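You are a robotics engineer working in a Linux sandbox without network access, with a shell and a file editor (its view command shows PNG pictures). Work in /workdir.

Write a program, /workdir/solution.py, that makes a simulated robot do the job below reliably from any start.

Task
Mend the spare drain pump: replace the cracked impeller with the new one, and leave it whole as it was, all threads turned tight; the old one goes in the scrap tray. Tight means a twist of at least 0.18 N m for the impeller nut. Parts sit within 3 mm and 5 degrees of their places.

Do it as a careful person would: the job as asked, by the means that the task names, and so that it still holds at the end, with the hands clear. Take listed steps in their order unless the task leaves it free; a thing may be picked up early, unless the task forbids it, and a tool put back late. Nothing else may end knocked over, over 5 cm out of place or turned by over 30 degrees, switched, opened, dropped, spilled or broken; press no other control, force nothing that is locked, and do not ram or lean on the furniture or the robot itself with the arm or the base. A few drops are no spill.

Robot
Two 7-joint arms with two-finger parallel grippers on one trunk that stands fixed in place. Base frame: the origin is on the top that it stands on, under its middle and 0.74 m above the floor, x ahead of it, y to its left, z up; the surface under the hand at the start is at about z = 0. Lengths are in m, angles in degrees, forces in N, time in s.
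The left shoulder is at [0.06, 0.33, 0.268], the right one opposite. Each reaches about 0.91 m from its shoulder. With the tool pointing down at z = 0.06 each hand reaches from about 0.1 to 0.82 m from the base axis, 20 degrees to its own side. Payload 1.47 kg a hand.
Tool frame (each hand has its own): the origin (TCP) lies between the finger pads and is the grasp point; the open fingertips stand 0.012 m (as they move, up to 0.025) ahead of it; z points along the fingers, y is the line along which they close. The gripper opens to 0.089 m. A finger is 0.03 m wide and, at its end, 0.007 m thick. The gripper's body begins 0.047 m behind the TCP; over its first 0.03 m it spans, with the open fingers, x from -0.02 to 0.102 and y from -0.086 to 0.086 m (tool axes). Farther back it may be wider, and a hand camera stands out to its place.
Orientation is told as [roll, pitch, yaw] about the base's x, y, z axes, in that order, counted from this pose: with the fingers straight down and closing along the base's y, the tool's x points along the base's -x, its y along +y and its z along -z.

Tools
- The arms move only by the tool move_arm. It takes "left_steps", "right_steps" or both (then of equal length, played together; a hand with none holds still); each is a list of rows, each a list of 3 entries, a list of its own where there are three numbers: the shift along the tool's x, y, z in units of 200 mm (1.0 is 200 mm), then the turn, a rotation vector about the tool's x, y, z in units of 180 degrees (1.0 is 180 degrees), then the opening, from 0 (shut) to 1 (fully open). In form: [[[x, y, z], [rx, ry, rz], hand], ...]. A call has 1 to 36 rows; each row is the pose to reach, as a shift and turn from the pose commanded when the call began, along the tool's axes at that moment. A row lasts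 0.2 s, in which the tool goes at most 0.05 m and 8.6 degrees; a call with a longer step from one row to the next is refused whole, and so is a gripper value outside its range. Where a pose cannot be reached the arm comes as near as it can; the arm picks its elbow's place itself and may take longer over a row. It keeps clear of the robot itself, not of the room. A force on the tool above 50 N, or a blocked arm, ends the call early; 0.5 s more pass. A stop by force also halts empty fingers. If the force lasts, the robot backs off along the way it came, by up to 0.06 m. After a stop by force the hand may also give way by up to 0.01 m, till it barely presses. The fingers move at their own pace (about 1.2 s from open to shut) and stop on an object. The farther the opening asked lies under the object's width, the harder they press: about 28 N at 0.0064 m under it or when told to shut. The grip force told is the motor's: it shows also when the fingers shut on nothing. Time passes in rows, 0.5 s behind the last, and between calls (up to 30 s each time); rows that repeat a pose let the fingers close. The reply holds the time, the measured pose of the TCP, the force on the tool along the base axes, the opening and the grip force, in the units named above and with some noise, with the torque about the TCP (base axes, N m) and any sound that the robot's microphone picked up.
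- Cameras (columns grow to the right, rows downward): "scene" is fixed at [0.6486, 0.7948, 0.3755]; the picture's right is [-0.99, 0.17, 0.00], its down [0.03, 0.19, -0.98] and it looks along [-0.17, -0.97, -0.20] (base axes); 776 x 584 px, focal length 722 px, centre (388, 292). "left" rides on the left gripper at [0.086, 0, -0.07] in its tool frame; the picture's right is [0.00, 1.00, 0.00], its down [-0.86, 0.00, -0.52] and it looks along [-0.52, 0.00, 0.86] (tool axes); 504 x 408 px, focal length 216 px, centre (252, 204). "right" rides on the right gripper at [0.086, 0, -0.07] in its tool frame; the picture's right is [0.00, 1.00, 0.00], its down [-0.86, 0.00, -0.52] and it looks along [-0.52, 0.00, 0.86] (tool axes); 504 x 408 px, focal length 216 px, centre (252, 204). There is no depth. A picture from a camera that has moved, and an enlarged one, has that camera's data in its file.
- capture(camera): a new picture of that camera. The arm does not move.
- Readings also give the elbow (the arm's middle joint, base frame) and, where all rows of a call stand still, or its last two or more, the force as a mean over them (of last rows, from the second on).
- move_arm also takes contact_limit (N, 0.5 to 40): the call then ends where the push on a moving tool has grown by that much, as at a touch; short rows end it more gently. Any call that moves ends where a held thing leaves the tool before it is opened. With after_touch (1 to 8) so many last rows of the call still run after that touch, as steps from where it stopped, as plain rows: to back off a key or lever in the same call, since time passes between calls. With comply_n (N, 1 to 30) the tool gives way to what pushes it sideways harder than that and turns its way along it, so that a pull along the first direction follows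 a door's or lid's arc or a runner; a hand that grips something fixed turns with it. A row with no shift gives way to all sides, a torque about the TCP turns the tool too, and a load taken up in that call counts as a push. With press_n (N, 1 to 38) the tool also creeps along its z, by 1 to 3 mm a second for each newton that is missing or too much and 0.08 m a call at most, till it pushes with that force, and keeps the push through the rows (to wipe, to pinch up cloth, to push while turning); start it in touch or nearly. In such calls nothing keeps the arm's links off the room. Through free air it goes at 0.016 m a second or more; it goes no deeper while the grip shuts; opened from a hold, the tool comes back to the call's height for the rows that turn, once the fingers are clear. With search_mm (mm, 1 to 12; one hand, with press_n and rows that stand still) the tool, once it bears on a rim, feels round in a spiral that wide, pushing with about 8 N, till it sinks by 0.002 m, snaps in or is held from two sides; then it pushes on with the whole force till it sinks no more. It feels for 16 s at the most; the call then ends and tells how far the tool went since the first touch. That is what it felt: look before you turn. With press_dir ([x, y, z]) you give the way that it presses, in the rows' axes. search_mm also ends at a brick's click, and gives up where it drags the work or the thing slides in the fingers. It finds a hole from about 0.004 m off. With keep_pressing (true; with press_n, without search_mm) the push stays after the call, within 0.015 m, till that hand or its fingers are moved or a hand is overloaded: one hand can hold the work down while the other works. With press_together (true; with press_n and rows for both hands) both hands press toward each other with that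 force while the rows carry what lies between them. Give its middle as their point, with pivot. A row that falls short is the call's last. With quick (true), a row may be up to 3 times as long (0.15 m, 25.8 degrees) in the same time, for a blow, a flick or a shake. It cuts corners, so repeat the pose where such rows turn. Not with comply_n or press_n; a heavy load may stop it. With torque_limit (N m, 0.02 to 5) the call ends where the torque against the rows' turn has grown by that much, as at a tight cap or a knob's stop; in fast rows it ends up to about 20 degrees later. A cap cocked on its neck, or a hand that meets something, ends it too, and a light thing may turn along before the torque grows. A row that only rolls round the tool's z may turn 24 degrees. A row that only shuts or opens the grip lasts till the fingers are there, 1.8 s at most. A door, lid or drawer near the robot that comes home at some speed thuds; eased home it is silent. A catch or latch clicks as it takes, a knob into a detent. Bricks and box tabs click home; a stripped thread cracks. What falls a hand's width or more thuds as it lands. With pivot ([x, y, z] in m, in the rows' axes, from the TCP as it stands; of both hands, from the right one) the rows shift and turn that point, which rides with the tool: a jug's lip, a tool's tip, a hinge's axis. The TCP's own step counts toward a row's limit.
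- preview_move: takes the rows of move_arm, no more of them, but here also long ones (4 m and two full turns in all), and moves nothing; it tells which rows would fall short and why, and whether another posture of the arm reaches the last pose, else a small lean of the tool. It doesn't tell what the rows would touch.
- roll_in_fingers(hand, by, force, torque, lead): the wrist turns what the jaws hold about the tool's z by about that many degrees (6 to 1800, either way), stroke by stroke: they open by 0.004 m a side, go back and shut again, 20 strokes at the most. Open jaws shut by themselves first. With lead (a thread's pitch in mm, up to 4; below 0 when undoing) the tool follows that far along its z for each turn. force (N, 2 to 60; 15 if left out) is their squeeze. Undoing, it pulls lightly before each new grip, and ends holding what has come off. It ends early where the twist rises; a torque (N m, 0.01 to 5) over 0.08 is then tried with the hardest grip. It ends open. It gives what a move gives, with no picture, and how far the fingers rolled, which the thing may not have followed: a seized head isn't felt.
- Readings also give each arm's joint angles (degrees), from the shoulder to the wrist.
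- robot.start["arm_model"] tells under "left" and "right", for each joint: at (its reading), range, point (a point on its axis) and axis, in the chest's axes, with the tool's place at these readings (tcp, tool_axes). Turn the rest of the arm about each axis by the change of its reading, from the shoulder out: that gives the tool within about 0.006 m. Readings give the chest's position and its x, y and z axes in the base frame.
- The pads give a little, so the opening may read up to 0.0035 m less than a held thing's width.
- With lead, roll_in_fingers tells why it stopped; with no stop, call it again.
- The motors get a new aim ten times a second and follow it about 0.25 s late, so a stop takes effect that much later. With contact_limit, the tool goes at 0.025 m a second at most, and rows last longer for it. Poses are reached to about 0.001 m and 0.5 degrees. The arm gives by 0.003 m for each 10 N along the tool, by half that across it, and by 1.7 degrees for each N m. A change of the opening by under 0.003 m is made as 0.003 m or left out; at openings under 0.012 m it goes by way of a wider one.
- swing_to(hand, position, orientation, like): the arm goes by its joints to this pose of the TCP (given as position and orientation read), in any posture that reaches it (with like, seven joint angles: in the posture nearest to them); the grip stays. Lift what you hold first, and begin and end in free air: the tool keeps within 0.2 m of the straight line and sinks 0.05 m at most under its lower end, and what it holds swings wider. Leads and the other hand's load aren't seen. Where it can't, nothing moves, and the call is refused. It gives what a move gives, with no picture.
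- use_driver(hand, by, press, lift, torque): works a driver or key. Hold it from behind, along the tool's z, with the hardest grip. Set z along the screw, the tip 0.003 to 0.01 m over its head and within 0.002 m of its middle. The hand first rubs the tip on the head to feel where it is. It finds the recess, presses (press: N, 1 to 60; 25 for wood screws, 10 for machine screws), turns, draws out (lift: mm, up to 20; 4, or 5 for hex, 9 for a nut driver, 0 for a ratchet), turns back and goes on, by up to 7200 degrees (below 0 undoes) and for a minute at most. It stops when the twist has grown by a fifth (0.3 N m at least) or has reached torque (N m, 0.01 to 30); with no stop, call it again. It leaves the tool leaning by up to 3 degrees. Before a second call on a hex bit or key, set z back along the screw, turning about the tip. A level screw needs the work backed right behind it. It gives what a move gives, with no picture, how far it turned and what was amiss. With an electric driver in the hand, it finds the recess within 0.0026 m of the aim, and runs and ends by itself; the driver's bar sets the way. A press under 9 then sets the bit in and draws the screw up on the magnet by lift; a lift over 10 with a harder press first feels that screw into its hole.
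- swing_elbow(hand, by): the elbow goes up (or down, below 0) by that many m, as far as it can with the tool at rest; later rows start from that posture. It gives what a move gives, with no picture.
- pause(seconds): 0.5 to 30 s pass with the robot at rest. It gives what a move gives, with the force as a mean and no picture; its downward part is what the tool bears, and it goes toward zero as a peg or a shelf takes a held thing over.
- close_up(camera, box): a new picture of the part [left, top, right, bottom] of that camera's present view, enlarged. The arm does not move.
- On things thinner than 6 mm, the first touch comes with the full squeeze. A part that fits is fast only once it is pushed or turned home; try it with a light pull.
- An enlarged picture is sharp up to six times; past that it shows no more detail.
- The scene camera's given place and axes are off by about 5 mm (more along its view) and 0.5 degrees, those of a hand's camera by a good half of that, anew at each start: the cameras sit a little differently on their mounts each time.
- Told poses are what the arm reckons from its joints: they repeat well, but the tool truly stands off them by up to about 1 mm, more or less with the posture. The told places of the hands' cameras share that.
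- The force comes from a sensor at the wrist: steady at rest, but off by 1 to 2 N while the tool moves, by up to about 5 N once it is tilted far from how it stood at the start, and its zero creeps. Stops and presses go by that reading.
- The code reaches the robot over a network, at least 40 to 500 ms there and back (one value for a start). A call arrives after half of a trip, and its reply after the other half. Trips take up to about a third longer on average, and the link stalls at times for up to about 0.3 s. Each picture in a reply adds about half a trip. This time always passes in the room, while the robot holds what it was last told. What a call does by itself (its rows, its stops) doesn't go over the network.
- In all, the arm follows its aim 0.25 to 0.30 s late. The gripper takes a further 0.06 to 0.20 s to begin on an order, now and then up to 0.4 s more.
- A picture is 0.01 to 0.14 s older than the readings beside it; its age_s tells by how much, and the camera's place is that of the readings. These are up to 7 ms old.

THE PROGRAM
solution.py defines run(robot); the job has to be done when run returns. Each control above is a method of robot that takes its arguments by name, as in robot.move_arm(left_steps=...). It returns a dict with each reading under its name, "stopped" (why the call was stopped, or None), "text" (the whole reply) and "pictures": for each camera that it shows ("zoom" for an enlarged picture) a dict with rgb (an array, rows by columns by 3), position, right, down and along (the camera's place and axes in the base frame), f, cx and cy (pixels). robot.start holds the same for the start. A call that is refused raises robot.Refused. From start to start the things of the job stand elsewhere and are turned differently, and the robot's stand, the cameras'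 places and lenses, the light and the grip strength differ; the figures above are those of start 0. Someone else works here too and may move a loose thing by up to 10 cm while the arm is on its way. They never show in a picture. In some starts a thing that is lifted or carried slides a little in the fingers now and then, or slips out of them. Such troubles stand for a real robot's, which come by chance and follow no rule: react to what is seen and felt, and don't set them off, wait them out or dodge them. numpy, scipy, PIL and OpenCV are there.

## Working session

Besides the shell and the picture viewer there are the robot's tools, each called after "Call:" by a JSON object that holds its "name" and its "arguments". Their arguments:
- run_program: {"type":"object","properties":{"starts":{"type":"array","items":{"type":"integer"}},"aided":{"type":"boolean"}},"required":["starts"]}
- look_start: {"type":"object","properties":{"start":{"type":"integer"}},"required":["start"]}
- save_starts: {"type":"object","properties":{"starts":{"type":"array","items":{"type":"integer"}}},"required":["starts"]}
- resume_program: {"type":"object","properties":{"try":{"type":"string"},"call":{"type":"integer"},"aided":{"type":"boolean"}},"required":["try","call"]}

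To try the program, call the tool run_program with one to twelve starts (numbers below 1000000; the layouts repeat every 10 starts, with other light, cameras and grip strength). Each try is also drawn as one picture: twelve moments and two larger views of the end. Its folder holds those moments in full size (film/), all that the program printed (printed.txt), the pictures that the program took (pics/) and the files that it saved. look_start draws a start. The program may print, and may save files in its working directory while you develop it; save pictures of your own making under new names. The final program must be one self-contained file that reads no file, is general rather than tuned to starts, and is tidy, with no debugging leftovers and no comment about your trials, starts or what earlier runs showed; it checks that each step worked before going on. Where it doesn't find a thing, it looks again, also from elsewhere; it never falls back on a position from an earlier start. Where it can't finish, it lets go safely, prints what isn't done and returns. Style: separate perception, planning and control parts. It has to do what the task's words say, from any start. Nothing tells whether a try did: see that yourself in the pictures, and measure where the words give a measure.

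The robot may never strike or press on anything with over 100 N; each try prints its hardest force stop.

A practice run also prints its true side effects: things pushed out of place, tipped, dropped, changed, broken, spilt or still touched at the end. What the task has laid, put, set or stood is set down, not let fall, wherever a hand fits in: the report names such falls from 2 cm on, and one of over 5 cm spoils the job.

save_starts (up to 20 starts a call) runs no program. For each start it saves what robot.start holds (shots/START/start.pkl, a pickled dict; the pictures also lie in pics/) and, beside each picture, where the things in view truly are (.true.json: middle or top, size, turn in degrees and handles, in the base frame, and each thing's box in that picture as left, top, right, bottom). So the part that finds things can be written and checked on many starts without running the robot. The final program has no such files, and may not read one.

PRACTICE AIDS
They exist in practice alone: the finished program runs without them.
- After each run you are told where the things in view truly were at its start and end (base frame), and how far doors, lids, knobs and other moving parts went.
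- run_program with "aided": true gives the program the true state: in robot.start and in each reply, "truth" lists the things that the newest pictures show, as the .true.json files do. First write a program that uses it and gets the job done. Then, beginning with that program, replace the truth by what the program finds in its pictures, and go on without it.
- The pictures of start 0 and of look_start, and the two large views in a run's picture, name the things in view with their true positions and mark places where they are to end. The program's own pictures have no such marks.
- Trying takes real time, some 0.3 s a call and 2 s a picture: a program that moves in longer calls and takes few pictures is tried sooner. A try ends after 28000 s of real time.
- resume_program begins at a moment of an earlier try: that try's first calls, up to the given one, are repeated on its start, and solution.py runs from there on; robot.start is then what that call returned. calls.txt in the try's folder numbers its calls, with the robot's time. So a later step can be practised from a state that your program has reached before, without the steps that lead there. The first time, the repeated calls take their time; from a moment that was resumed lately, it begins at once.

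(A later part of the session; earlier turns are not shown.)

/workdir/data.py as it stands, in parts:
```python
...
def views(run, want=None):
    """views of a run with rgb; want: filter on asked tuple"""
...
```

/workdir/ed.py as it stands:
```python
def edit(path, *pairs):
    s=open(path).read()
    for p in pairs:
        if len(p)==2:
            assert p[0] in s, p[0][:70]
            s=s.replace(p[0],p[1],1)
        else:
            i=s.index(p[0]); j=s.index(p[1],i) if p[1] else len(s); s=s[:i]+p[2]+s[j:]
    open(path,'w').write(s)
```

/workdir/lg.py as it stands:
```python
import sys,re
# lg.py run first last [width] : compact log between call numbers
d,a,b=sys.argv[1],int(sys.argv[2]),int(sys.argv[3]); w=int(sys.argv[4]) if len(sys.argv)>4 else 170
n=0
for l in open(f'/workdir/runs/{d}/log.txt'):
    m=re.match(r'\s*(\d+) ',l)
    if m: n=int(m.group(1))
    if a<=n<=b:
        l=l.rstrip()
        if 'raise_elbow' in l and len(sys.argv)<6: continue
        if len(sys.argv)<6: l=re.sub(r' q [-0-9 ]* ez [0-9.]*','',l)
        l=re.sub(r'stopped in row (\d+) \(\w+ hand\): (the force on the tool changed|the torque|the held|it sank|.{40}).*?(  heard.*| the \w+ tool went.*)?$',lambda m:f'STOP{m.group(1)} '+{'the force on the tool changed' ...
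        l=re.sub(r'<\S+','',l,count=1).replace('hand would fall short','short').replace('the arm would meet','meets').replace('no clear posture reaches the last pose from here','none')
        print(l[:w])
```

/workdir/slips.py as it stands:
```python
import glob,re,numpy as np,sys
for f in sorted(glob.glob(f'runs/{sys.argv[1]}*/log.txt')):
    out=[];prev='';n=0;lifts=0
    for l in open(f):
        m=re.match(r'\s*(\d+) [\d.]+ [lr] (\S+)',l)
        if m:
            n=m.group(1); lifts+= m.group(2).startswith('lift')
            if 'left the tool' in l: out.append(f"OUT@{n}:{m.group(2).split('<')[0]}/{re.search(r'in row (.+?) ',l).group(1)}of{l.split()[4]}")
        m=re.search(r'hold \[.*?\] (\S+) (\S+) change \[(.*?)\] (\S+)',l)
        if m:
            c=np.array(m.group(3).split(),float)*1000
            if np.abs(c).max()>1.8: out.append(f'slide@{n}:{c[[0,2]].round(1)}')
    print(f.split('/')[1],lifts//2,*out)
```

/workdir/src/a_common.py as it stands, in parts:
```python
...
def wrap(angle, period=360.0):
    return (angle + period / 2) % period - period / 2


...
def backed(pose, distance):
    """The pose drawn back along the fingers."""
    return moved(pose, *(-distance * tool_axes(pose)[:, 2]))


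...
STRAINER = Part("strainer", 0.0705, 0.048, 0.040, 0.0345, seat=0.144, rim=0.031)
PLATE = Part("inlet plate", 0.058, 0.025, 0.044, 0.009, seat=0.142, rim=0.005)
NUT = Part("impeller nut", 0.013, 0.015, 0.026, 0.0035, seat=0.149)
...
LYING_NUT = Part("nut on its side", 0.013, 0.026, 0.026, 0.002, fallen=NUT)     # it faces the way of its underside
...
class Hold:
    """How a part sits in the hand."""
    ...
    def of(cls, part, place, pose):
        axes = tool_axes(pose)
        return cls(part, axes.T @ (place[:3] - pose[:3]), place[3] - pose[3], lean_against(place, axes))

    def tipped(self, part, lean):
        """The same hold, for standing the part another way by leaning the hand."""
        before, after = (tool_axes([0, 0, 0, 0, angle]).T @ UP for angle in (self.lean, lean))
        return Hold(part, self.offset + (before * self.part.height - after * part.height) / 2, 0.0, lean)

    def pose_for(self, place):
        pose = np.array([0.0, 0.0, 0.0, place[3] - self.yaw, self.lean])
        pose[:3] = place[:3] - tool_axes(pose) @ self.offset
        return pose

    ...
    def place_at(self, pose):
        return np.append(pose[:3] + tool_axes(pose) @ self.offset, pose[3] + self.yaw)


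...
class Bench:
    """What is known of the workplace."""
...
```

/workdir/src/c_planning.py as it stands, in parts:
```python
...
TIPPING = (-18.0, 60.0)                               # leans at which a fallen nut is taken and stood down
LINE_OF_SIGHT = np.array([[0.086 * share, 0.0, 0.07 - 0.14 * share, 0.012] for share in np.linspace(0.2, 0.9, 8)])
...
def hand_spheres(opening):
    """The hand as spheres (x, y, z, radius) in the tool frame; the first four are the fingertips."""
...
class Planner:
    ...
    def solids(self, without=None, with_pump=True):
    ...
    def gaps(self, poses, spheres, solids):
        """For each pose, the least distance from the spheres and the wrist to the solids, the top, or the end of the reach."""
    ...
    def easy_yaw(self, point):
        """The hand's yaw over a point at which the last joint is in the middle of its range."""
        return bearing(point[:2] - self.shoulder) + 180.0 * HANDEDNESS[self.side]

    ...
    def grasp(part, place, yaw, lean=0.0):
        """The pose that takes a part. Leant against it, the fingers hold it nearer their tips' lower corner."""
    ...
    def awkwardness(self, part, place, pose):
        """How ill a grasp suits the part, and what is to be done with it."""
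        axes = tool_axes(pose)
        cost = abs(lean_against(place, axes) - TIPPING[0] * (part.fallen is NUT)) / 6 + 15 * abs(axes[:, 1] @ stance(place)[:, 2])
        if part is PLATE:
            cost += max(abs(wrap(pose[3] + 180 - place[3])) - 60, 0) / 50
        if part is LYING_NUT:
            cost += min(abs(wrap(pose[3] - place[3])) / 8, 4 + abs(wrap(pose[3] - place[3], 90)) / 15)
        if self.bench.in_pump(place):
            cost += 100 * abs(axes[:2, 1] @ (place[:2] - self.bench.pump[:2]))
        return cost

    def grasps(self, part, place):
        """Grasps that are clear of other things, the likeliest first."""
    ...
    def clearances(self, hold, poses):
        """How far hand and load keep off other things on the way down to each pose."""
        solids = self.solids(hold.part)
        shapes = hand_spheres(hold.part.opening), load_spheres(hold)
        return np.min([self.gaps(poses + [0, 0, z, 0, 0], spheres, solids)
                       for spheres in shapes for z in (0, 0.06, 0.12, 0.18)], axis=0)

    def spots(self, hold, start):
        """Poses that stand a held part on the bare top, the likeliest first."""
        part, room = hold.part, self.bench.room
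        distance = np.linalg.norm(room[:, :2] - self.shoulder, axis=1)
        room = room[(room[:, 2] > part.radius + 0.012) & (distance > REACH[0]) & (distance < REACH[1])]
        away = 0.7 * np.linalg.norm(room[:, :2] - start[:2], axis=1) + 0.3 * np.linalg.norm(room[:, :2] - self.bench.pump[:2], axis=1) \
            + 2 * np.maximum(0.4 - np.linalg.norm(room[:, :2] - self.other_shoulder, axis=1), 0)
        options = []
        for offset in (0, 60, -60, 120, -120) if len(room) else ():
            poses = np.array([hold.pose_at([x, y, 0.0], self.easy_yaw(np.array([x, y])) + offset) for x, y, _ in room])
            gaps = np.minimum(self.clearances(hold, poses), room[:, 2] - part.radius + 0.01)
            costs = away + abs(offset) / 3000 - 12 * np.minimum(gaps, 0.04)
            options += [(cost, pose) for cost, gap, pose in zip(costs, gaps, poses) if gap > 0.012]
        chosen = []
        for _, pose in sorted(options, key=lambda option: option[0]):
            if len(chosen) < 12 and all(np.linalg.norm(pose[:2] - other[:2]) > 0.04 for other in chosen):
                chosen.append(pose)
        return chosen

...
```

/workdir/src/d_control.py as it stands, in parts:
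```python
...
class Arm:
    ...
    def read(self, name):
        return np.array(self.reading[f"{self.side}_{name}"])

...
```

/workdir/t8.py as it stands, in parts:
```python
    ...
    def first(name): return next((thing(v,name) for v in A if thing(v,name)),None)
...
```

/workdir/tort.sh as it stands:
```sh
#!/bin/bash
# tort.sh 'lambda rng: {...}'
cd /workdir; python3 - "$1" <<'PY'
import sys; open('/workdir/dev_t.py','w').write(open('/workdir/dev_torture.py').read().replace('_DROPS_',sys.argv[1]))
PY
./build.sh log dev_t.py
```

```bash
cd /workdir && grep -m1 'bench' runs/029_start58/log.txt; python3 lg.py 029_start58 188 190 200 q | cut -c1-220; python3 lg.py 029_start58 738 753 150 | cut -c1-150; cat > t27.py <<'E'
from pv import *
import pickle
exec(open('/workdir/src/c_planning.py').read())
V=data.views('029_start58',lambda a:a[0]=='measure'); b=Bench(**pickle.loads(V[-1]['bench']))
b.places={PLATE:np.array([0.298,0.012,0,64.]),STRAINER:np.array([.329,.165,0,0]),LYING_NUT:np.array([.4797,.1203,0,33.])}
P=Planner(b,'left'); place=b.places[LYING_NUT]; print(b.leaflet,P.easy_yaw(place))
for g in P.grasps(LYING_NUT,place)[:6]: print(g, round(P.awkwardness(LYING_NUT,place,g),2))
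g=P.grasp(LYING_NUT,place,33.,-18.); S=P.solids(LYING_NUT); sp=hand_spheres(NUT.opening)
print([round(P.gaps([g],sp,[s])[0],3) for s in S]); print([round(P.gaps([backed(g,.06)],LINE_OF_SIGHT,[s])[0],3) for s in S])
E
python3 t27.py
```

```text
      bench True [  0.1298   0.0295   0.     180.2304] [  0.255  -0.185   0.    150.   ] [  0.473  -0.175   0.    177.   ] [ 0.081  -0.1992  0.     40.836 ]
188 324.6 l release 3 p 0.5085 0.1389 0.0609 o 0.1 60.2 29.8 F 0.4 0.7 -0.2 Tz 0.0 w 0.0479 g 0.1 q 160 -65 -138 73 3 97 -132 ez 0.36 |
190 333.1 l travel 31 p 0.4746 0.1204 0.0864 o 0.1 -18.1 -150.0 F 0.2 0.8 0.1 Tz 0.01 w 0.0887 g 0.1 q 155 -27 -131 118 -7 56 58 ez 0.51 |
739 1079.7 l travel 3 p 0.5046 0.1363 0.0863 o -0.1 -18.1 -146.2 F 0.6 0.7 -0.7 Tz 0.0 w 0.0252 g 28.4 |
741 1081.8 l set_down 1 p 0.4883 0.1255 0.0469 o -0.1 -18.1 -146.3 F 0.4 0.6 -0.7 Tz 0.0 w 0.0252 g 28.0 |
742 1083.8 l lower 8 contact=4 p 0.4891 0.1252 0.0298 o 0.0 -18.0 -146.8 F 0.6 0.7 0.5 Tz 0.01 w 0.0252 g 27.6 | STOP7 touch
743 1085.4 l release 3 p 0.5041 0.1357 0.0863 o 0.0 -18.0 -146.8 F 0.2 0.7 -0.4 Tz 0.01 w 0.0483 g 0.0 |
745 1087.9 l travel 5 p 0.5044 0.1359 0.0864 o 0.0 -18.0 -146.3 F 0.3 0.7 -0.7 Tz 0.01 w 0.0884 g 0.0 |
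      measure nut on its side [ 0.4812  0.1199  0.     32.9646] 0.73 err [-1.8 -1.1  0. ] -0.0 tilt 90
748 1092.3 l grip 3 p 0.4964 0.1294 0.0525 o 0.0 -18.0 -146.4 F 0.2 0.9 -0.4 Tz 0.01 w 0.0483 g 0.0 |
749 1094.1 l grip 6 contact=5 p 0.4897 0.1256 0.0294 o 0.0 -18.0 -146.3 F 0.5 0.9 0.0 Tz 0.01 w 0.0483 g 0.0 |
750 1095.5 l grip 1 p 0.4899 0.1257 0.0296 o 0.0 -18.0 -146.3 F 0.5 0.7 -0.1 Tz 0.0 w 0.0252 g 27.9 |
751 1097.5 l lift 4 p 0.4915 0.1261 0.0487 o 0.1 -18.0 -146.7 F 0.8 1.7 1.6 Tz 0.02 w 0.0 g 21.5 | STOP4 LEFT
752 1099.7 l check_grip 2 p 0.4914 0.1254 0.0879 o 0.0 -18.0 -146.7 F 0.4 1.2 -0.4 Tz 0.02 w 0.0887 g 0.1 |
Trouble: the impeller nut slipped from the fingers.
=== withdraw call 752 t 1099.7
753 1101.8 l withdraw 8 p 0.4905 0.1257 0.3994 o 0.0 -18.0 -146.3 F 0.4 1.0 -0.9 Tz 0.01 w 0.0887 g 0.0 |
Not done: tighten the nut; put back the inlet plate; put back the strainer.
[  0.473  -0.175   0.    177.   ] 153.45133308885033
[  0.4885   0.126    0.0295 213.     -18.    ] 4.0
[ 0.4772  0.1187  0.0266 33.      0.    ] 3.0
[  0.4864   0.1247   0.0288 213.     -12.    ] 5.0
[  0.4756   0.1299   0.0295 293.     -18.    ] 4.67
[  0.4899   0.1226   0.0295 193.     -18.    ] 5.33
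[  0.486    0.1286   0.0295 233.     -18.    ] 5.33
[np.float64(0.047), np.float64(0.047), np.float64(0.047), np.float64(0.047), np.float64(0.047), np.float64(0.047), np.float64(0.047), np.float64(0.047), np.float64(0.047), np.float64(0.047), np.float64(0.047), np.float64(0.047), np.float64(0.047), np.float64(0.047), np.float64(0.047), np.float64(0.047), np.float64(0.047), np.float64(-0.003), np.float64(0.038), np.float64(0.047), np.float64(0.023), np.float64(0.047)]
[np.float64(0.243), np.float64(0.206), np.float64(0.265), np.float64(0.265), np.float64(0.221), np.float64(0.265), np.float64(0.265), np.float64(0.148), np.float64(0.175), np.float64(0.148), np.float64(0.114), np.float64(0.158), np.float64(0.115), np.float64(0.185), np.float64(0.185), np.float64(0.185), np.float64(0.265), np.float64(0.025), np.float64(0.063), np.float64(0.07), np.float64(0.037), np.float64(0.086)]
```

```bash
cd /workdir && cat > e3.py <<'E'
from ed import edit
edit('src/c_planning.py',
("""            costs = away + abs(offset) / 3000 - 12 * np.minimum(gaps, 0.04)
""","""            if part is LYING_NUT:
                tipping = Hold.of(part, np.zeros(4), self.grasp(part, np.zeros(4), 0.0, TIPPING[0]))
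                gaps = np.minimum(gaps, self.clearances(tipping, np.array([tipping.pose_for(hold.place_at(pose)) for pose in poses])))
                offset = max(abs(offset), abs(wrap(offset + hold.yaw)))
            costs = away + abs(offset) / 3000 - 12 * np.minimum(gaps, 0.04)
"""),
('''"""Poses that stand a held part on the bare top, the likeliest first."""''','''"""Poses that stand a held part on the bare top, the likeliest first. A lying nut needs room to be tipped."""'''))
E
python3 e3.py; ./tort.sh 'lambda rng: {NUT:(int(rng.integers(1,3)),rng.uniform(.055,.08))}'; for r in 53 60 70; do echo $r; grep -h 'measure.*nut' runs/029_start$r/log.txt | cut -c1-140; done
```

```text
1952 solution.py
53
      measure impeller nut [  0.1301   0.0808   0.149  180.9715] 0.86 err [ 0.1  0.8 -0.5] 1.0 tilt 0
      measure impeller nut [  0.2853   0.12     0.     272.4136] 0.91 err [-0.7  1.  -0.5] -0.6 tilt 0
      measure upturned nut [  0.1572   0.0872   0.1439 361.0576   1.8905  -0.0527] 0.78 err [1.2 2.  5.4] -68.9 tilt 179
      measure upturned nut [  0.1575   0.0856   0.1417 361.0582   0.0168   2.114 ] 0.78 err [1.8 0.6 3.2] -68.9 tilt 179
      measure nut on its side [ 0.2656  0.0308  0.     63.6546] 0.6 err [-1.4 -2.2 -0. ] 179.7 tilt 90
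      measure nut on its side [ 0.2876  0.0314  0.     62.8057] 0.65 err [ 0.6 -0.6  0. ] 175.8 tilt 90
      measure impeller nut [ 0.273   0.0337  0.     64.9894] 0.91 err [ 0.   0.7 -0.5] -128.0 tilt 0
      measure impeller nut [  0.1302   0.0798   0.149  179.9736] 0.84 err [ 0.2 -0.2 -0.5] -95.0 tilt 0
60
      measure impeller nut [  0.4197  -0.1301   0.149  359.9373] 0.87 err [-0.3 -0.1 -0.5] -0.1 tilt 0
      measure impeller nut [  0.4193  -0.1296   0.1562 479.8827   0.1689  -0.1469] 0.93 err [-0.7  0.4  0.7] 15.9 tilt 0
      measure impeller nut [  0.4198  -0.1301   0.1557 479.8825  -0.0299  -0.0573] 0.88 err [-0.2 -0.1  0.2] 15.9 tilt 0
      measure upturned nut [  0.5281  -0.0505   0.     514.0007] 0.79 true None
      measure upturned nut [  0.5275  -0.0516   0.     513.9969] 0.82 true None
      measure nut on its side [  0.6063  -0.0744   0.     264.9033] 0.73 err [-0.7  1.6 -0. ] 179.9 tilt 90
      measure impeller nut [  0.6158  -0.0774   0.     -95.3241] 0.85 err [-0.2 -0.4 -0.5] -127.3 tilt 0
      measure impeller nut [  0.4198  -0.13     0.149  360.2257] 0.89 err [-0.2  0.  -0.5] -162.8 tilt 0
70
      measure impeller nut [  0.4198  -0.1292   0.149  359.6379] 0.88 err [-0.2  0.8 -0.5] -0.4 tilt 0
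      measure impeller nut [  0.5843  -0.1348   0.     350.9443] 0.86 err [-0.7  0.2 -0.5] 13.9 tilt 0
      measure upturned nut [  0.4448  -0.1182   0.1416 465.4092   0.0813   1.4378] 0.8 err [-1.1  1.8  3.1] -161.6 tilt 178
      measure upturned nut [  0.447   -0.1188   0.1397 465.4065  -0.9362   2.1329] 0.89 err [1.2 1.3 1.2] -161.6 tilt 178
      measure nut on its side [  0.6139   0.0172  -0.     271.4702] 0.73 err [-0.1  3.2 -0. ] -0.5 tilt 90
      measure impeller nut [  0.6156   0.0125   0.     -88.132 ] 0.85 err [-0.4  0.5 -0.5] 63.9 tilt 0
      measure impeller nut [  0.4196  -0.1294   0.149  359.4409] 0.92 err [-0.4  0.6 -0.5] 28.4 tilt 0
```

Call:
{"name": "run_program", "arguments": {"starts": [58,55,56,57], "aided": true}}

```text
start 58: the program ran to its end; ended at 441 s after 264 calls; force stops 0; side effects: none; picture: runs/030_start58/film.png
truly, at the start (base frame, m): new impeller middle [0.08, -0.2, 0.012], turned -50.0 degrees; pump strainer middle [0.13, 0.03, 0.168], turned -90.0 degrees; scrap tray inside top [0.257, -0.187, 0.004], turned -121.0 degrees; drain pump leaflet middle [0.476, -0.176, 0.133], turned -93.0 degrees; scrap tray middle [0.257, -0.187, 0.014], turned -121.0 degrees
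truly, at the end (base frame, m): new impeller middle [0.357, 0.293, 0.032], turned -148.0 degrees; inlet plate middle [0.298, 0.011, 0.013], turned -26.0 degrees; impeller nut middle [0.355, 0.295, 0.008], turned 126.0 degrees; pump strainer middle [0.33, 0.163, 0.024], turned -44.0 degrees; cracked impeller middle [0.255, -0.187, 0.016], turned -81.0 degrees; scrap tray inside top [0.257, -0.187, 0.004], turned -121.0 degrees
sight_strainer 15 !! plan {'impeller nut': (2, 0.06403814940494573)}
fit_nut 158 !! drop impeller nut d 0.07 z 0.22
fit_nut 162 Trouble: the impeller nut slipped from the fingers.
fit_nut 244 Trouble: the fingers missed the impeller nut.
fit_nut 261 Trouble: no fitting pose is in reach.
withdraw 264 Not done: tighten the nut; put back the inlet plate; put back the strainer.

start 55: the program ran to its end; ended at 383 s after 205 calls; force stops 0; side effects: pm nut is still touched; pm scrap is still touched; picture: runs/030_start55/film.png
truly, at the start (base frame, m): new impeller middle [0.0, -0.17, 0.012], turned 152.0 degrees; pump strainer middle [0.13, 0.08, 0.168], turned -90.0 degrees; scrap tray inside top [0.191, -0.151, 0.004], turned -102.0 degrees; drain pump leaflet middle [0.424, -0.006, 0.133], turned -83.0 degrees
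truly, at the end (base frame, m): new impeller middle [0.13, 0.08, 0.137], turned 94.0 degrees; inlet plate middle [0.513, 0.331, 0.013], turned 84.0 degrees; impeller nut middle [0.281, -0.122, 0.046], turned -157.0 degrees; pump strainer middle [0.33, 0.315, 0.024], turned 41.0 degrees; cracked impeller middle [0.214, -0.15, 0.054], turned -60.0 degrees; scrap tray inside top [0.195, -0.144, 0.041], turned -105.0 degrees; scrap tray middle [0.195, -0.144, 0.051], turned -105.0 degrees; drain pump leaflet middle [0.426, -0.006, 0.133], turned -83.0 degrees
sight_strainer 15 !! plan {'impeller nut': (2, 0.06632256170115515)}
fit_impeller 139 Trouble: the fingers missed the new impeller.
fit_nut 190 !! drop impeller nut d 0.07 z 0.22
fit_nut 194 Trouble: the impeller nut slipped from the fingers.
fit_nut 205 Trouble: no fitting pose is in reach.
withdraw 205 Not done: tighten the nut; put back the inlet plate; put back the strainer.

start 56: the program ran to its end; ended at 338 s after 158 calls; force stops 0; side effects: none; picture: runs/030_start56/film.png
truly, at the start (base frame, m): new impeller middle [0.012, -0.179, 0.012], turned 174.0 degrees; pump strainer middle [0.13, 0.08, 0.168], turned -90.0 degrees; scrap tray inside top [0.178, -0.15, 0.004], turned -123.0 degrees; drain pump leaflet middle [0.436, -0.176, 0.133], turned -99.0 degrees
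truly, at the end (base frame, m): new impeller middle [0.13, 0.08, 0.137], turned -88.0 degrees; inlet plate middle [0.376, 0.326, 0.013], turned 24.0 degrees; impeller nut middle [0.234, 0.033, 0.008], turned -7.0 degrees; pump strainer middle [0.33, 0.164, 0.024], turned -47.0 degrees; cracked impeller middle [0.178, -0.15, 0.016], turned -61.0 degrees; scrap tray inside top [0.178, -0.15, 0.004], turned -123.0 degrees
sight_strainer 15 !! plan {'impeller nut': (1, 0.07902414922751458)}
nut_off 105 !! drop impeller nut d 0.08 z 0.23
nut_off 109 Trouble: the impeller nut slipped from the fingers.
fit_nut 156 Trouble: no fitting pose is in reach.
withdraw 158 Not done: tighten the nut; put back the inlet plate; put back the strainer.

start 57: the program ran to its end; ended at 247 s after 135 calls; force stops 0; side effects: none; picture: runs/030_start57/film.png
truly, at the start (base frame, m): new impeller middle [0.071, -0.195, 0.012], turned -12.0 degrees; inlet plate middle [0.126, 0.08, 0.155], turned -90.0 degrees; pump strainer middle [0.13, 0.08, 0.168], turned -90.0 degrees; scrap tray inside top [0.205, -0.183, 0.004], turned -87.0 degrees; drain pump leaflet middle [0.438, -0.146, 0.133], turned -80.0 degrees
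truly, at the end (base frame, m): new impeller middle [0.071, -0.195, 0.012], turned -12.0 degrees; inlet plate middle [0.408, 0.325, 0.013], turned 24.0 degrees; impeller nut middle [0.229, 0.119, 0.013], turned 87.0 degrees; pump strainer middle [0.33, 0.179, 0.024], turned -44.0 degrees; cracked impeller middle [0.13, 0.08, 0.137], turned -90.0 degrees; scrap tray inside top [0.205, -0.183, 0.004], turned -87.0 degrees; drain pump leaflet middle [0.438, -0.146, 0.133], turned -80.0 degrees
sight_strainer 15 !! plan {'impeller nut': (1, 0.05969547726759026)}
strainer_off 40 Trouble: the strainer slipped from the fingers.
nut_off 116 !! drop impeller nut d 0.07 z 0.23
nut_off 120 Trouble: the impeller nut slipped from the fingers.
nut_off 132 Trouble: no fitting pose is in reach.
withdraw 135 Not done: take off the nut; put the cracked impeller in the scrap tray; fit the new impeller; tighten the nut; put back the inlet plate; put back the strainer.
```

```bash
cd /workdir && python3 lg.py 030_start58 156 264 150 | grep -v 'lift\|grip 3\|grip 6\|grip 7' | cut -c1-150 | head -90
```

```text
156 266.6 l grip 1 p 0.4678 0.1491 0.0281 o -0.4 0.1 156.1 F -0.2 0.2 0.9 Tz -0.01 w 0.0252 g 28.6 |
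      hold [0.0002 0.     0.0272] 77.2 0.0 change [ 0.0002  0.     -0.0009] 0.0 [np.float64(0.9)] err [ 0.3 -0.2  0.8] 1.9 tilt 1
!! drop impeller nut d 0.07 z 0.22
161 272.6 l travel 15 p 0.129 0.0301 0.2194 o 0.0 0.1 -136.9 F 0.1 0.6 0.2 Tz -0.01 w 0.0564 g 0.1 |
162 274.2 l check_grip 2 p 0.1297 0.0304 0.2595 o 0.1 0.0 -136.9 F -0.1 0.7 -0.3 Tz -0.01 w 0.0887 g 0.2 |
Trouble: the impeller nut slipped from the fingers.
      suspects impeller nut [0.1498 0.0336 0.149  0.    ] [ 0.248 -0.456  0.003  0.   ] [ 0.144 -0.56   0.003  0.   ] true ([0.151, 0.03, 0.152], 90)
      measure impeller nut [  0.1319   0.0313   0.1406 300.2742   1.12    -1.0274] 0.68 err [-19.2   1.2  -3.9] -52.7 tilt 90
166 282.7 l travel 27 p 0.1323 0.0315 0.229 o 0.0 0.1 43.3 F 0.5 0.8 -0.1 Tz 0.0 w 0.0887 g 0.1 |
      measure nut on its side [ 0.1482  0.0295  0.1401 -4.7933  0.      0.    ] 0.75 err [-2.8 -0.5  1.1] 2.2 tilt 90
169 287.3 l travel 12 p 0.1452 0.0303 0.2266 o -0.1 0.0 -4.8 F -0.1 1.0 0.1 Tz -0.01 w 0.0887 g 0.1 |
      measure nut on its side [  0.1484   0.0296   0.1397 350.4133   0.       0.    ] 0.69 err [-2.6 -0.4  0.7] -2.6 tilt 90
173 294.2 l grip 1 p 0.1461 0.0289 0.1668 o -0.1 0.0 -4.8 F -0.1 -1.8 0.5 Tz 0.03 w 0.0258 g 28.1 |
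177 304.8 l travel 27 p 0.4836 0.1646 0.0872 o -0.1 0.1 158.8 F 0.3 0.4 -1.4 Tz -0.01 w 0.0258 g 27.6 |
178 305.6 l set_down 1 p 0.4829 0.1636 0.0449 o -0.1 0.1 158.7 F 0.0 0.3 -0.6 Tz -0.01 w 0.0258 g 28.1 |
179 306.7 l lower 7 contact=4 p 0.4828 0.1631 0.0416 o 0.0 0.1 158.6 F -0.2 0.4 0.1 Tz -0.01 w 0.0258 g 28.4 | STOP3 touch
183 312.7 l travel 15 p 0.3469 0.3184 0.0867 o -0.2 -0.3 -123.1 F -0.3 0.5 -0.8 Tz -0.01 w 0.0258 g 27.8 |
184 313.5 l set_down 1 p 0.3466 0.3177 0.0447 o -0.2 -0.3 -123.1 F -0.3 1.1 -0.5 Tz -0.01 w 0.0258 g 27.9 |
185 314.6 l lower 7 contact=4 p 0.3466 0.3175 0.0414 o 0.2 0.1 -123.2 F -0.1 0.5 -0.3 Tz 0.0 w 0.0258 g 27.9 | STOP3 touch
189 318.4 l travel 5 p 0.392 0.2869 0.0869 o -0.1 0.0 -127.8 F 0.1 0.9 -1.1 Tz -0.01 w 0.0258 g 27.7 |
190 319.2 l set_down 1 p 0.392 0.2874 0.0445 o -0.1 -0.1 -127.6 F 0.0 0.6 -1.0 Tz 0.0 w 0.0258 g 28.3 |
191 320.4 l lower 7 contact=4 p 0.392 0.2872 0.0412 o 0.0 0.0 -127.7 F -0.2 0.8 0.6 Tz -0.01 w 0.0258 g 27.3 | STOP3 touch
195 324.3 l travel 5 p 0.4377 0.2415 0.0871 o 0.1 0.1 -133.5 F -0.1 1.0 -0.7 Tz -0.01 w 0.0258 g 28.1 |
196 325.1 l set_down 1 p 0.4373 0.2428 0.0447 o 0.2 0.1 -133.4 F -0.2 0.6 -0.6 Tz -0.02 w 0.0258 g 28.0 |
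197 326.2 l lower 7 contact=4 p 0.437 0.2415 0.0413 o 0.1 0.2 -133.4 F -0.5 0.8 0.7 Tz 0.0 w 0.0258 g 27.6 | STOP3 touch
198 328.2 l release 3 p 0.4373 0.2424 0.1013 o 0.1 0.1 -133.4 F 0.0 0.7 -0.1 Tz -0.01 w 0.0479 g 0.0 |
200 331.5 l travel 8 p 0.4568 0.2587 0.0868 o -0.1 -18.1 -138.2 F 0.1 0.7 0.3 Tz 0.01 w 0.0887 g 0.1 |
      measure nut on its side [  0.4319   0.2362   0.011  226.7458   0.       0.    ] 0.74 err [-1.1 -1.8 -2. ] -0.3 tilt 90
203 335.9 l travel 3 p 0.4511 0.2572 0.0972 o -0.1 -18.0 -133.4 F 0.8 1.0 -0.2 Tz -0.02 w 0.0887 g 0.0 |
      measure nut on its side [  0.4337   0.2384   0.0129 226.8999   0.       0.    ] 0.77 err [ 0.7  0.4 -0.1] -0.1 tilt 90
207 342.9 l grip 1 p 0.4408 0.2456 0.0425 o 0.2 -17.8 -133.6 F 0.2 0.7 0.3 Tz 0.01 w 0.0258 g 27.9 |
211 351.1 l travel 22 p 0.4134 0.3169 0.0504 o 0.1 60.2 108.8 F 0.6 1.3 -0.6 Tz -0.16 w 0.0258 g 27.7 |
213 354.6 l set_down 2 p 0.4306 0.2677 0.0388 o 0.0 60.0 108.7 F 0.4 1.4 -1.2 Tz -0.14 w 0.0258 g 28.1 |
214 355.7 l lower 7 contact=4 p 0.4307 0.2675 0.0375 o -0.1 60.1 108.7 F 0.6 0.4 1.0 Tz -0.12 w 0.0258 g 27.7 | STOP2 touch
218 360.9 l travel 4 p 0.448 0.2883 0.0515 o 0.1 60.1 105.5 F 0.1 1.2 -1.0 Tz -0.08 w 0.0258 g 28.4 |
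220 363.1 l set_down 2 p 0.4608 0.2381 0.0396 o 0.1 60.2 105.5 F 0.2 1.2 -0.9 Tz -0.1 w 0.0258 g 27.9 |
221 364.3 l lower 8 contact=4 p 0.4608 0.239 0.0375 o -0.1 60.5 105.2 F 0.5 1.3 -0.1 Tz -0.13 w 0.0258 g 27.6 | STOP3 touch
225 368.7 l travel 6 p 0.3796 0.3458 0.0507 o -0.3 60.3 112.5 F -0.1 0.9 -0.9 Tz -0.06 w 0.0258 g 28.0 |
227 370.6 l set_down 2 p 0.3998 0.298 0.0384 o 0.4 59.7 112.9 F 0.3 0.9 -0.6 Tz -0.11 w 0.0258 g 27.8 |
228 371.6 l lower 7 contact=4 p 0.3998 0.2972 0.0376 o -0.5 60.0 112.0 F 0.4 0.7 -0.3 Tz -0.1 w 0.0258 g 27.8 | STOP2 touch
232 375.3 l travel 4 p 0.336 0.3464 0.0509 o 0.5 59.9 111.9 F 0.4 0.9 -0.7 Tz -0.12 w 0.0258 g 27.7 |
234 377.3 l set_down 2 p 0.3544 0.2982 0.0395 o -0.2 60.1 111.3 F -0.1 1.2 -1.0 Tz -0.08 w 0.0258 g 28.0 |
235 378.4 l lower 7 contact=4 p 0.3549 0.2974 0.0372 o -0.4 60.2 111.1 F 0.2 0.8 -0.3 Tz -0.07 w 0.0258 g 28.1 | STOP3 touch
236 380.7 l release 3 p 0.3358 0.3465 0.0666 o -0.3 60.2 111.2 F 0.1 1.1 -0.1 Tz -0.09 w 0.0479 g 0.0 |
238 386.3 l travel 20 p 0.3603 0.2843 0.0877 o -0.1 -0.1 -128.5 F 0.1 1.0 0.1 Tz 0.0 w 0.0887 g 0.0 |
      measure impeller nut [  0.3573   0.293    0.     111.4698] 0.94 err [ 0.3  0.  -0.5] 75.5 tilt 0
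243 395.5 l grip 1 p 0.3573 0.2927 0.0462 o 0.2 -0.1 -128.5 F 0.0 0.9 -0.1 Tz -0.02 w 0.0479 g 0.0 |
Trouble: the fingers missed the impeller nut.
246 400.1 l travel 10 p 0.357 0.2927 0.0882 o -0.1 -0.2 112.9 F 0.3 0.7 0.4 Tz -0.01 w 0.0887 g 0.1 |
      measure impeller nut [  0.3626   0.2827   0.     111.4702] 0.0 err [  7.6 -12.3  -0.5] 75.5 tilt 0
      suspects impeller nut [0.356 0.3   0.003 0.   ] [0.148 0.464 0.003 0.   ] true ([0.355, 0.295, 0.008], 0)
      measure impeller nut [  0.3639   0.2832   0.     111.4705] 0.0 err [  8.9 -11.8  -0.5] 75.5 tilt 0
      measure impeller nut [  0.1418   0.4677   0.     111.4693] 0.0 true None
253 416.0 l travel 9 p 0.3578 0.2927 0.2993 o -0.1 -0.1 173.1 F -0.2 0.7 0.1 Tz -0.01 w 0.0887 g 0.0 |
      suspects impeller nut [0.1098 0.0336 0.155  0.    ] [0.0978 0.0256 0.149  0.    ] [0.356 0.288 0.003 0.   ] true None
      measure impeller nut [  0.1214   0.0432   0.161  111.4667  -0.1679   1.4167] 0.39 true None
      measure upturned nut [  0.0774   0.0054   0.1377 111.4728  10.5855 -23.7217] 0.61 true None
      measure upturned nut [  0.3618   0.2812   0.     111.4695] 0.09 true None
260 433.4 l travel 8 p 0.3575 0.2928 0.2999 o 0.0 0.1 -67.2 F 0.4 0.8 0.0 Tz -0.02 w 0.0887 g 0.0 |
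      suspects impeller nut [ 0.308 -0.516  0.003  0.   ] [ 0.744 -0.252  0.003  0.   ] [0.1098 0.0576 0.149  0.    ] true None
      measure impeller nut [  0.3096  -0.589   -0.0221 111.4659  21.3918  10.3882] 0.62 true None
Trouble: no fitting pose is in reach.
Trouble: no fitting pose is in reach.
Trouble: no fitting pose is in reach.
Trouble: no fitting pose is in reach.
Trouble: no fitting pose is in reach.
Trouble: no fitting pose is in reach.
Trouble: no fitting pose is in reach.
Trouble: no fitting pose is in reach.
=== withdraw call 263 t 435.1
264 440.8 l withdraw 4 p 0.3576 0.2933 0.4004 o 0.1 0.0 -67.4 F 0.7 0.7 -0.2 Tz -0.02 w 0.0887 g 0.1 |
Not done: tighten the nut; put back the inlet plate; put back the strainer.
```

View /workdir/runs/030_start58/film.png

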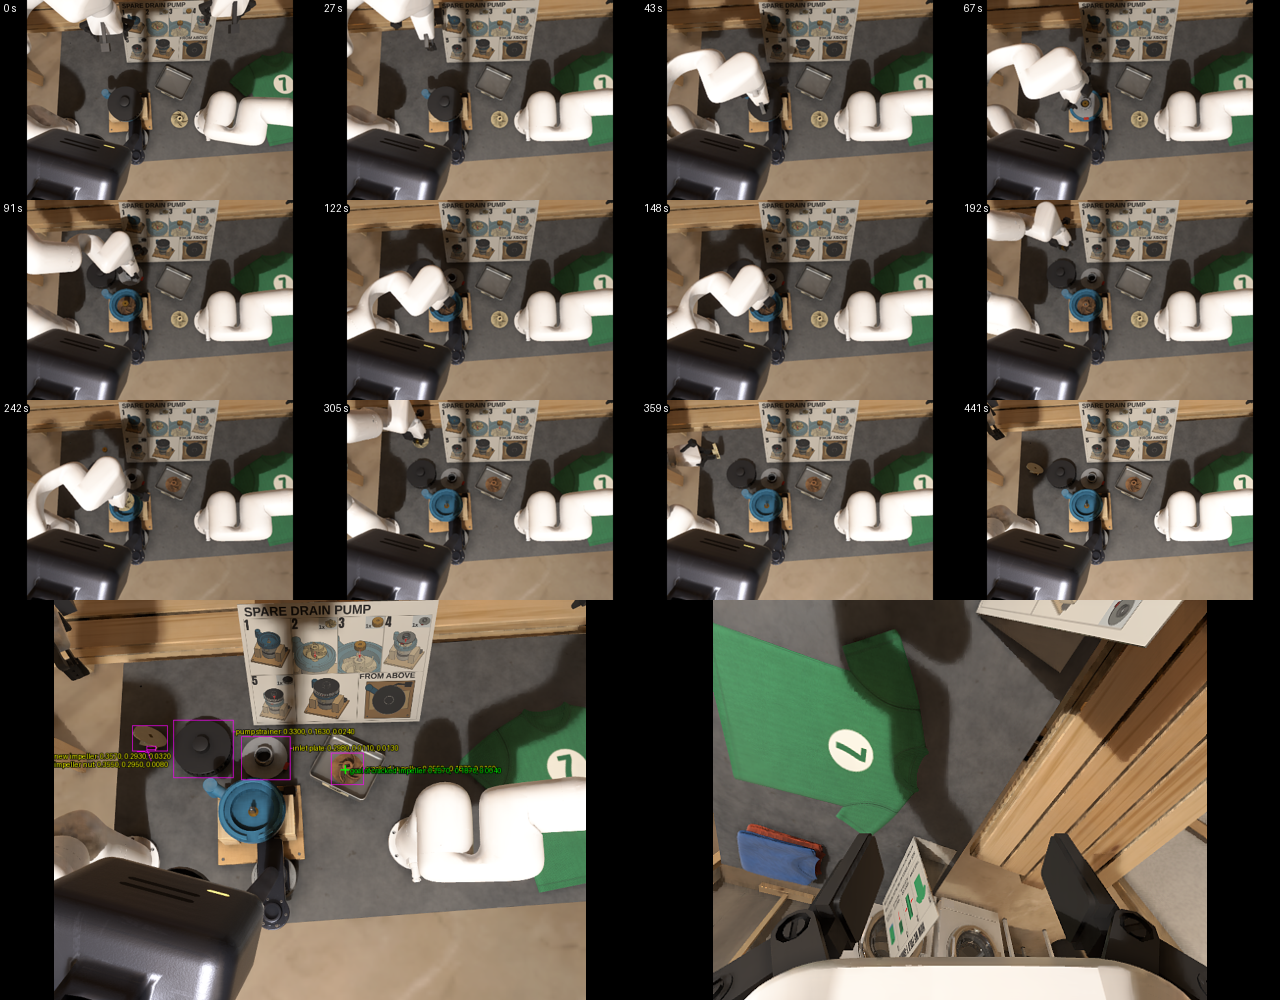

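```bash
cd /workdir && python3 lg.py 030_start55 194 205 170 | cut -c1-170 | uniq | head -30; echo; python3 lg.py 030_start56 109 118 170 | cut -c1-170 | head; python3 lg.py 030_start56 150 158 170 | cut -c1-170 | uniq | head -14; echo; python3 lg.py 030_start57 120 135 170 | cut -c1-170 | uniq | head -20; python3 slips.py '0[23]' | cut -c1-200
```

```text
194 358.7 l check_grip 2 p 0.1301 0.0797 0.2591 o 0.3 0.1 -134.4 F 0.4 -0.1 0.6 Tz 0.0 w 0.0887 g 0.0 |
Trouble: the impeller nut slipped from the fingers.
      suspects impeller nut [ 0.28  -0.12   0.003  0.   ] [ 0.156 -0.5    0.003  0.   ] [ 0.248 -0.408  0.003  0.   ] true None
      measure upturned nut [  0.2801  -0.1271  -0.     300.4243] 0.72 true None
198 365.4 l travel 12 p 0.2852 -0.1068 0.0867 o -0.2 -11.8 -104.2 F 0.3 0.0 0.7 Tz -0.02 w 0.0887 g 0.0 |
      measure upturned nut [  0.2783  -0.1233   0.004  300.4267] 0.9 true None
201 372.0 l grip 3 p 0.2811 -0.1111 0.055 o 0.0 -12.0 -104.3 F 0.4 -0.3 0.8 Tz -0.02 w 0.0485 g 0.1 |
202 374.1 l grip 7 contact=5 p 0.2798 -0.1154 0.0324 o 0.0 -12.1 -104.3 F 0.5 -0.1 0.6 Tz -0.02 w 0.0485 g 0.0 |
203 379.9 l grip 1 p 0.2794 -0.1152 0.0325 o 0.1 -12.1 -104.2 F 0.2 0.0 1.5 Tz -0.01 w 0.0288 g 27.4 |
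204 381.4 l lift 4 p 0.2806 -0.1151 0.0473 o 0.3 -11.8 -104.3 F 0.5 0.2 -2.3 Tz -0.03 w 0.0288 g 27.7 |
205 382.4 l lift 1 p 0.2812 -0.1104 0.0706 o 0.3 -11.8 -104.4 F 0.5 -0.1 -2.5 Tz -0.03 w 0.0288 g 27.9 |
Trouble: no fitting pose is in reach.
=== withdraw call 205 t 382.4
Trouble: no fitting pose is in reach.
Not done: tighten the nut; put back the inlet plate; put back the strainer.

109 241.8 l check_grip 2 p 0.2699 0.0151 0.2714 o 0.2 -0.1 -176.3 F -0.2 0.0 -0.1 Tz -0.01 w 0.0887 g 0.1 |
Trouble: the impeller nut slipped from the fingers.
      suspects impeller nut [0.236 0.036 0.003 0.   ] [-0.048 -0.588  0.003  0.   ] [ 0.052 -0.52   0.003  0.   ] true ([0.234, 0.033, 0.008], 0)
      measure impeller nut [  0.2336   0.0337   0.     258.3901] 0.83 err [-0.4  0.7 -0.5] -4.6 tilt 0
=== scrap_impeller call 111 t 241.8
113 249.7 l travel 16 p 0.1295 0.0821 0.2253 o 0.1 -0.1 105.6 F -0.4 0.3 -0.1 Tz 0.0 w 0.0887 g 0.1 |
      measure cracked impeller [  0.1301   0.0796   0.125  239.8303] 0.7 err [ 0.1 -0.4  0. ] 59.8 tilt 0
116 254.2 l grip 3 p 0.1298 0.0805 0.1895 o -0.1 -0.1 105.7 F -0.4 0.3 0.1 Tz 0.0 w 0.0484 g 0.0 |
117 256.4 l grip 6 contact=5 p 0.13 0.0802 0.1653 o -0.1 -0.1 105.7 F -0.3 0.4 0.0 Tz 0.0 w 0.0484 g 0.0 |
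118 258.4 l grip 1 p 0.1301 0.0801 0.1656 o -0.1 -0.1 105.7 F -0.1 0.5 0.2 Tz 0.0 w 0.0267 g 27.5 |
150 318.2 l lower 15 contact=4 p 0.1298 0.0796 0.1775 o 0.0 -0.2 93.4 F -0.3 -1.0 -0.9 Tz -0.01 w 0.0245 g 27.9 | STOP5 touch
151 324.3 l feel_round 2 press_n=8 search_=4 p 0.13 0.0797 0.166 o 0.1 -0.1 91.9 F -0.5 0.7 1.2 Tz 0.0 w 0.0245 g 28.0 | STOP2 it sank the left tool went since the first 
152 325.6 l feel_round 1 p 0.1301 0.0795 0.166 o 0.1 0.0 91.9 F -0.5 0.6 0.5 Tz 0.0 w 0.0245 g 27.4 |
153 327.1 l lower 4 contact=4 p 0.1301 0.0792 0.166 o 0.1 0.0 91.9 F -0.1 0.6 0.6 Tz 0.0 w 0.0245 g 27.4 | STOP3 touch
154 328.9 l fit 4 press_n=8 p 0.1302 0.079 0.1657 o 0.0 0.0 91.9 F -1.2 4.6 7.7 Tz -0.01 w 0.0245 g 27.5 |
155 330.1 l relax 1 p 0.1299 0.0799 0.1659 o 0.0 0.1 91.9 F 0.9 -1.5 -0.1 Tz -0.01 w 0.0245 g 27.8 |
156 332.3 l release 3 p 0.1296 0.0802 0.2247 o 0.0 0.2 91.9 F -0.2 0.2 -0.1 Tz -0.01 w 0.0484 g 0.0 |
      measure new impeller [  0.1294   0.08     0.125  182.1086] 0.82 err [-0.6  0.   0. ] 0.1 tilt 0
=== fit_nut call 157 t 332.3
Trouble: no fitting pose is in reach.
=== withdraw call 157 t 332.3
158 337.7 l withdraw 5 p 0.1297 0.0795 0.3996 o 0.0 -0.1 91.9 F -0.4 0.5 0.0 Tz -0.01 w 0.0883 g 0.1 |
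Not done: tighten the nut; put back the inlet plate; put back the strainer.

120 215.8 l check_grip 2 p 0.3741 0.1604 0.2716 o 0.1 0.1 -178.6 F 0.1 -0.3 -0.1 Tz -0.01 w 0.0885 g 0.0 |
Trouble: the impeller nut slipped from the fingers.
      suspects impeller nut [0.22  0.12  0.003 0.   ] [0.112 0.168 0.003 0.   ] [0.0975 0.0603 0.149  0.    ] true ([0.229, 0.119, 0.013], 90)
      measure impeller nut [  0.2432   0.1201   0.0238 255.9349  -4.087    4.1838] 0.52 err [14.7  1.7 18.3] -101.1 tilt 90
      measure nut on its side [  0.114    0.1754   0.012  171.4969] 0.36 err [-115.    56.4   12. ] 174.5 tilt 90
      measure impeller nut [  0.1063   0.062    0.149  255.9437] 0.0 err [-122.7  -57.   143.5] -101.1 tilt 90
126 228.5 l travel 5 p 0.375 0.1606 0.3007 o 0.0 0.1 151.6 F 0.0 -0.3 -0.1 Tz 0.0 w 0.0885 g 0.0 |
      suspects impeller nut [0.224 0.116 0.003 0.   ] [ 0.084 -0.188  0.003  0.   ] [0.124 0.176 0.003 0.   ] true ([0.229, 0.119, 0.013], 90)
      measure upturned nut [  0.2315   0.1158   0.0104 255.9429 -12.4377 -22.5048] 0.47 err [-0.3 -1.6  4.2] -101.1 tilt 90
      measure impeller nut [  0.0678  -0.1827   0.     255.9449] 0.0 err [-161.2 -301.7   -5.5] -101.1 tilt 90
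      measure nut on its side [  0.1167   0.1887   0.     121.0579] 0.34 err [-112.3   69.7    0. ] 124.1 tilt 90
132 242.3 l travel 8 p 0.3746 0.1601 0.3003 o 0.0 0.0 -88.1 F 0.1 -0.4 0.0 Tz -0.01 w 0.0885 g 0.0 |
      suspects impeller nut [0.224 0.116 0.003 0.   ] [ 0.256 -0.404  0.003  0.   ] [ 0.188 -0.46   0.003  0.   ] true ([0.229, 0.119, 0.013], 90)
      measure nut on its side [ 0.226   0.1178  0.     -2.2504] 0.77 err [-3.  -1.2 -0. ] 0.7 tilt 90
Trouble: no fitting pose is in reach.
=== withdraw call 134 t 242.3
135 247.2 l withdraw 4 p 0.374 0.1606 0.4 o 0.0 0.0 -88.3 F 0.0 0.1 0.0 Tz 0.01 w 0.0885 g 0.1 |
Not done: take off the nut; put the cracked impeller in the scrap tray; fit the new impeller; tighten the nut; put back the inlet plate; put back the strainer.
021_start10 0
021_start11 0
021_start12 0
021_start14 0
021_start15 0
021_start16 0
021_start17 0
021_start18 0
021_start19 0
021_start20 0
021_start21 0
021_start23 0
022_start10 8
022_start11 8 OUT@42:travel/7of13
023_start22 9
023_start24 8
023_start25 8
023_start26 8
023_start27 6 OUT@121:travel/8of16
023_start28 8
023_start29 9
023_start30 8
023_start31 9
023_start32 9
023_start33 9
023_start34 9 OUT@213:lift/1of1
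024_start35 8 slide@168:[ 0.4 -2.4]
024_start40 8 slide@186:[ 0.7 -1.9]
025_start41 9 slide@140:[ 0.2 -2. ]
025_start42 7 slide@107:[-0.1  2.9] OUT@178:travel/9of16
025_start43 9
025_start44 12 slide@40:[-0.3  6.2] slide@103:[ 2.9 -2.1] OUT@149:lift/1of1 OUT@269:travel/5of30 OUT@283:travel/6of30
025_start45 8 slide@142:[ 0.5 -2.1] slide@201:[0.1 5.2]
025_start46 9 slide@159:[ 0.4 -2.4]
025_start47 8 slide@40:[-0.4  3.7] slide@163:[-0.1  2.1]
025_start48 8 slide@208:[ 2.3 -1.2]
025_start49 9
025_start50 8
026_start51 6
026_start60 3 OUT@35:lift/5of5
027_start52 5
027_start53 6 slide@156:[-2.   2.8]
027_start54 6 slide@188:[ 2.6 -2.2]
027_start55 2
027_start56 6 slide@210:[0.1 4.7]
027_start57 2
027_start58 6
027_start59 8
027_start61 5
027_start62 3 slide@136:[0.6 2.5]
027_start64 5
027_start70 6
028_start53 7 slide@77:[-0.8  7.2] slide@167:[-0.2 -2. ] OUT@202:travel/11of18
028_start61 12 slide@104:[ 0.5 -2.2]
029_start53 14 slide@122:[ 0.2 -1.9] slide@258:[0.2 1.9] slide@292:[ 0.5 -2.5] OUT@312:lift/1of1
029_start58 44 slide@104:[-0.   3.9] OUT@751:lift/4of4
029_start60 10 OUT@39:travel/11of11 OUT@65:travel/9of11 OUT@95:lift/5of5 slide@108:[ 2.1 -0.6] slide@189:[ 0.6 -2.7]
029_start70 11
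030_start55 8
030_start56 5
030_start57 4 OUT@39:lift/1of1
030_start58 14 slide@103:[-3.8  3.1]
```

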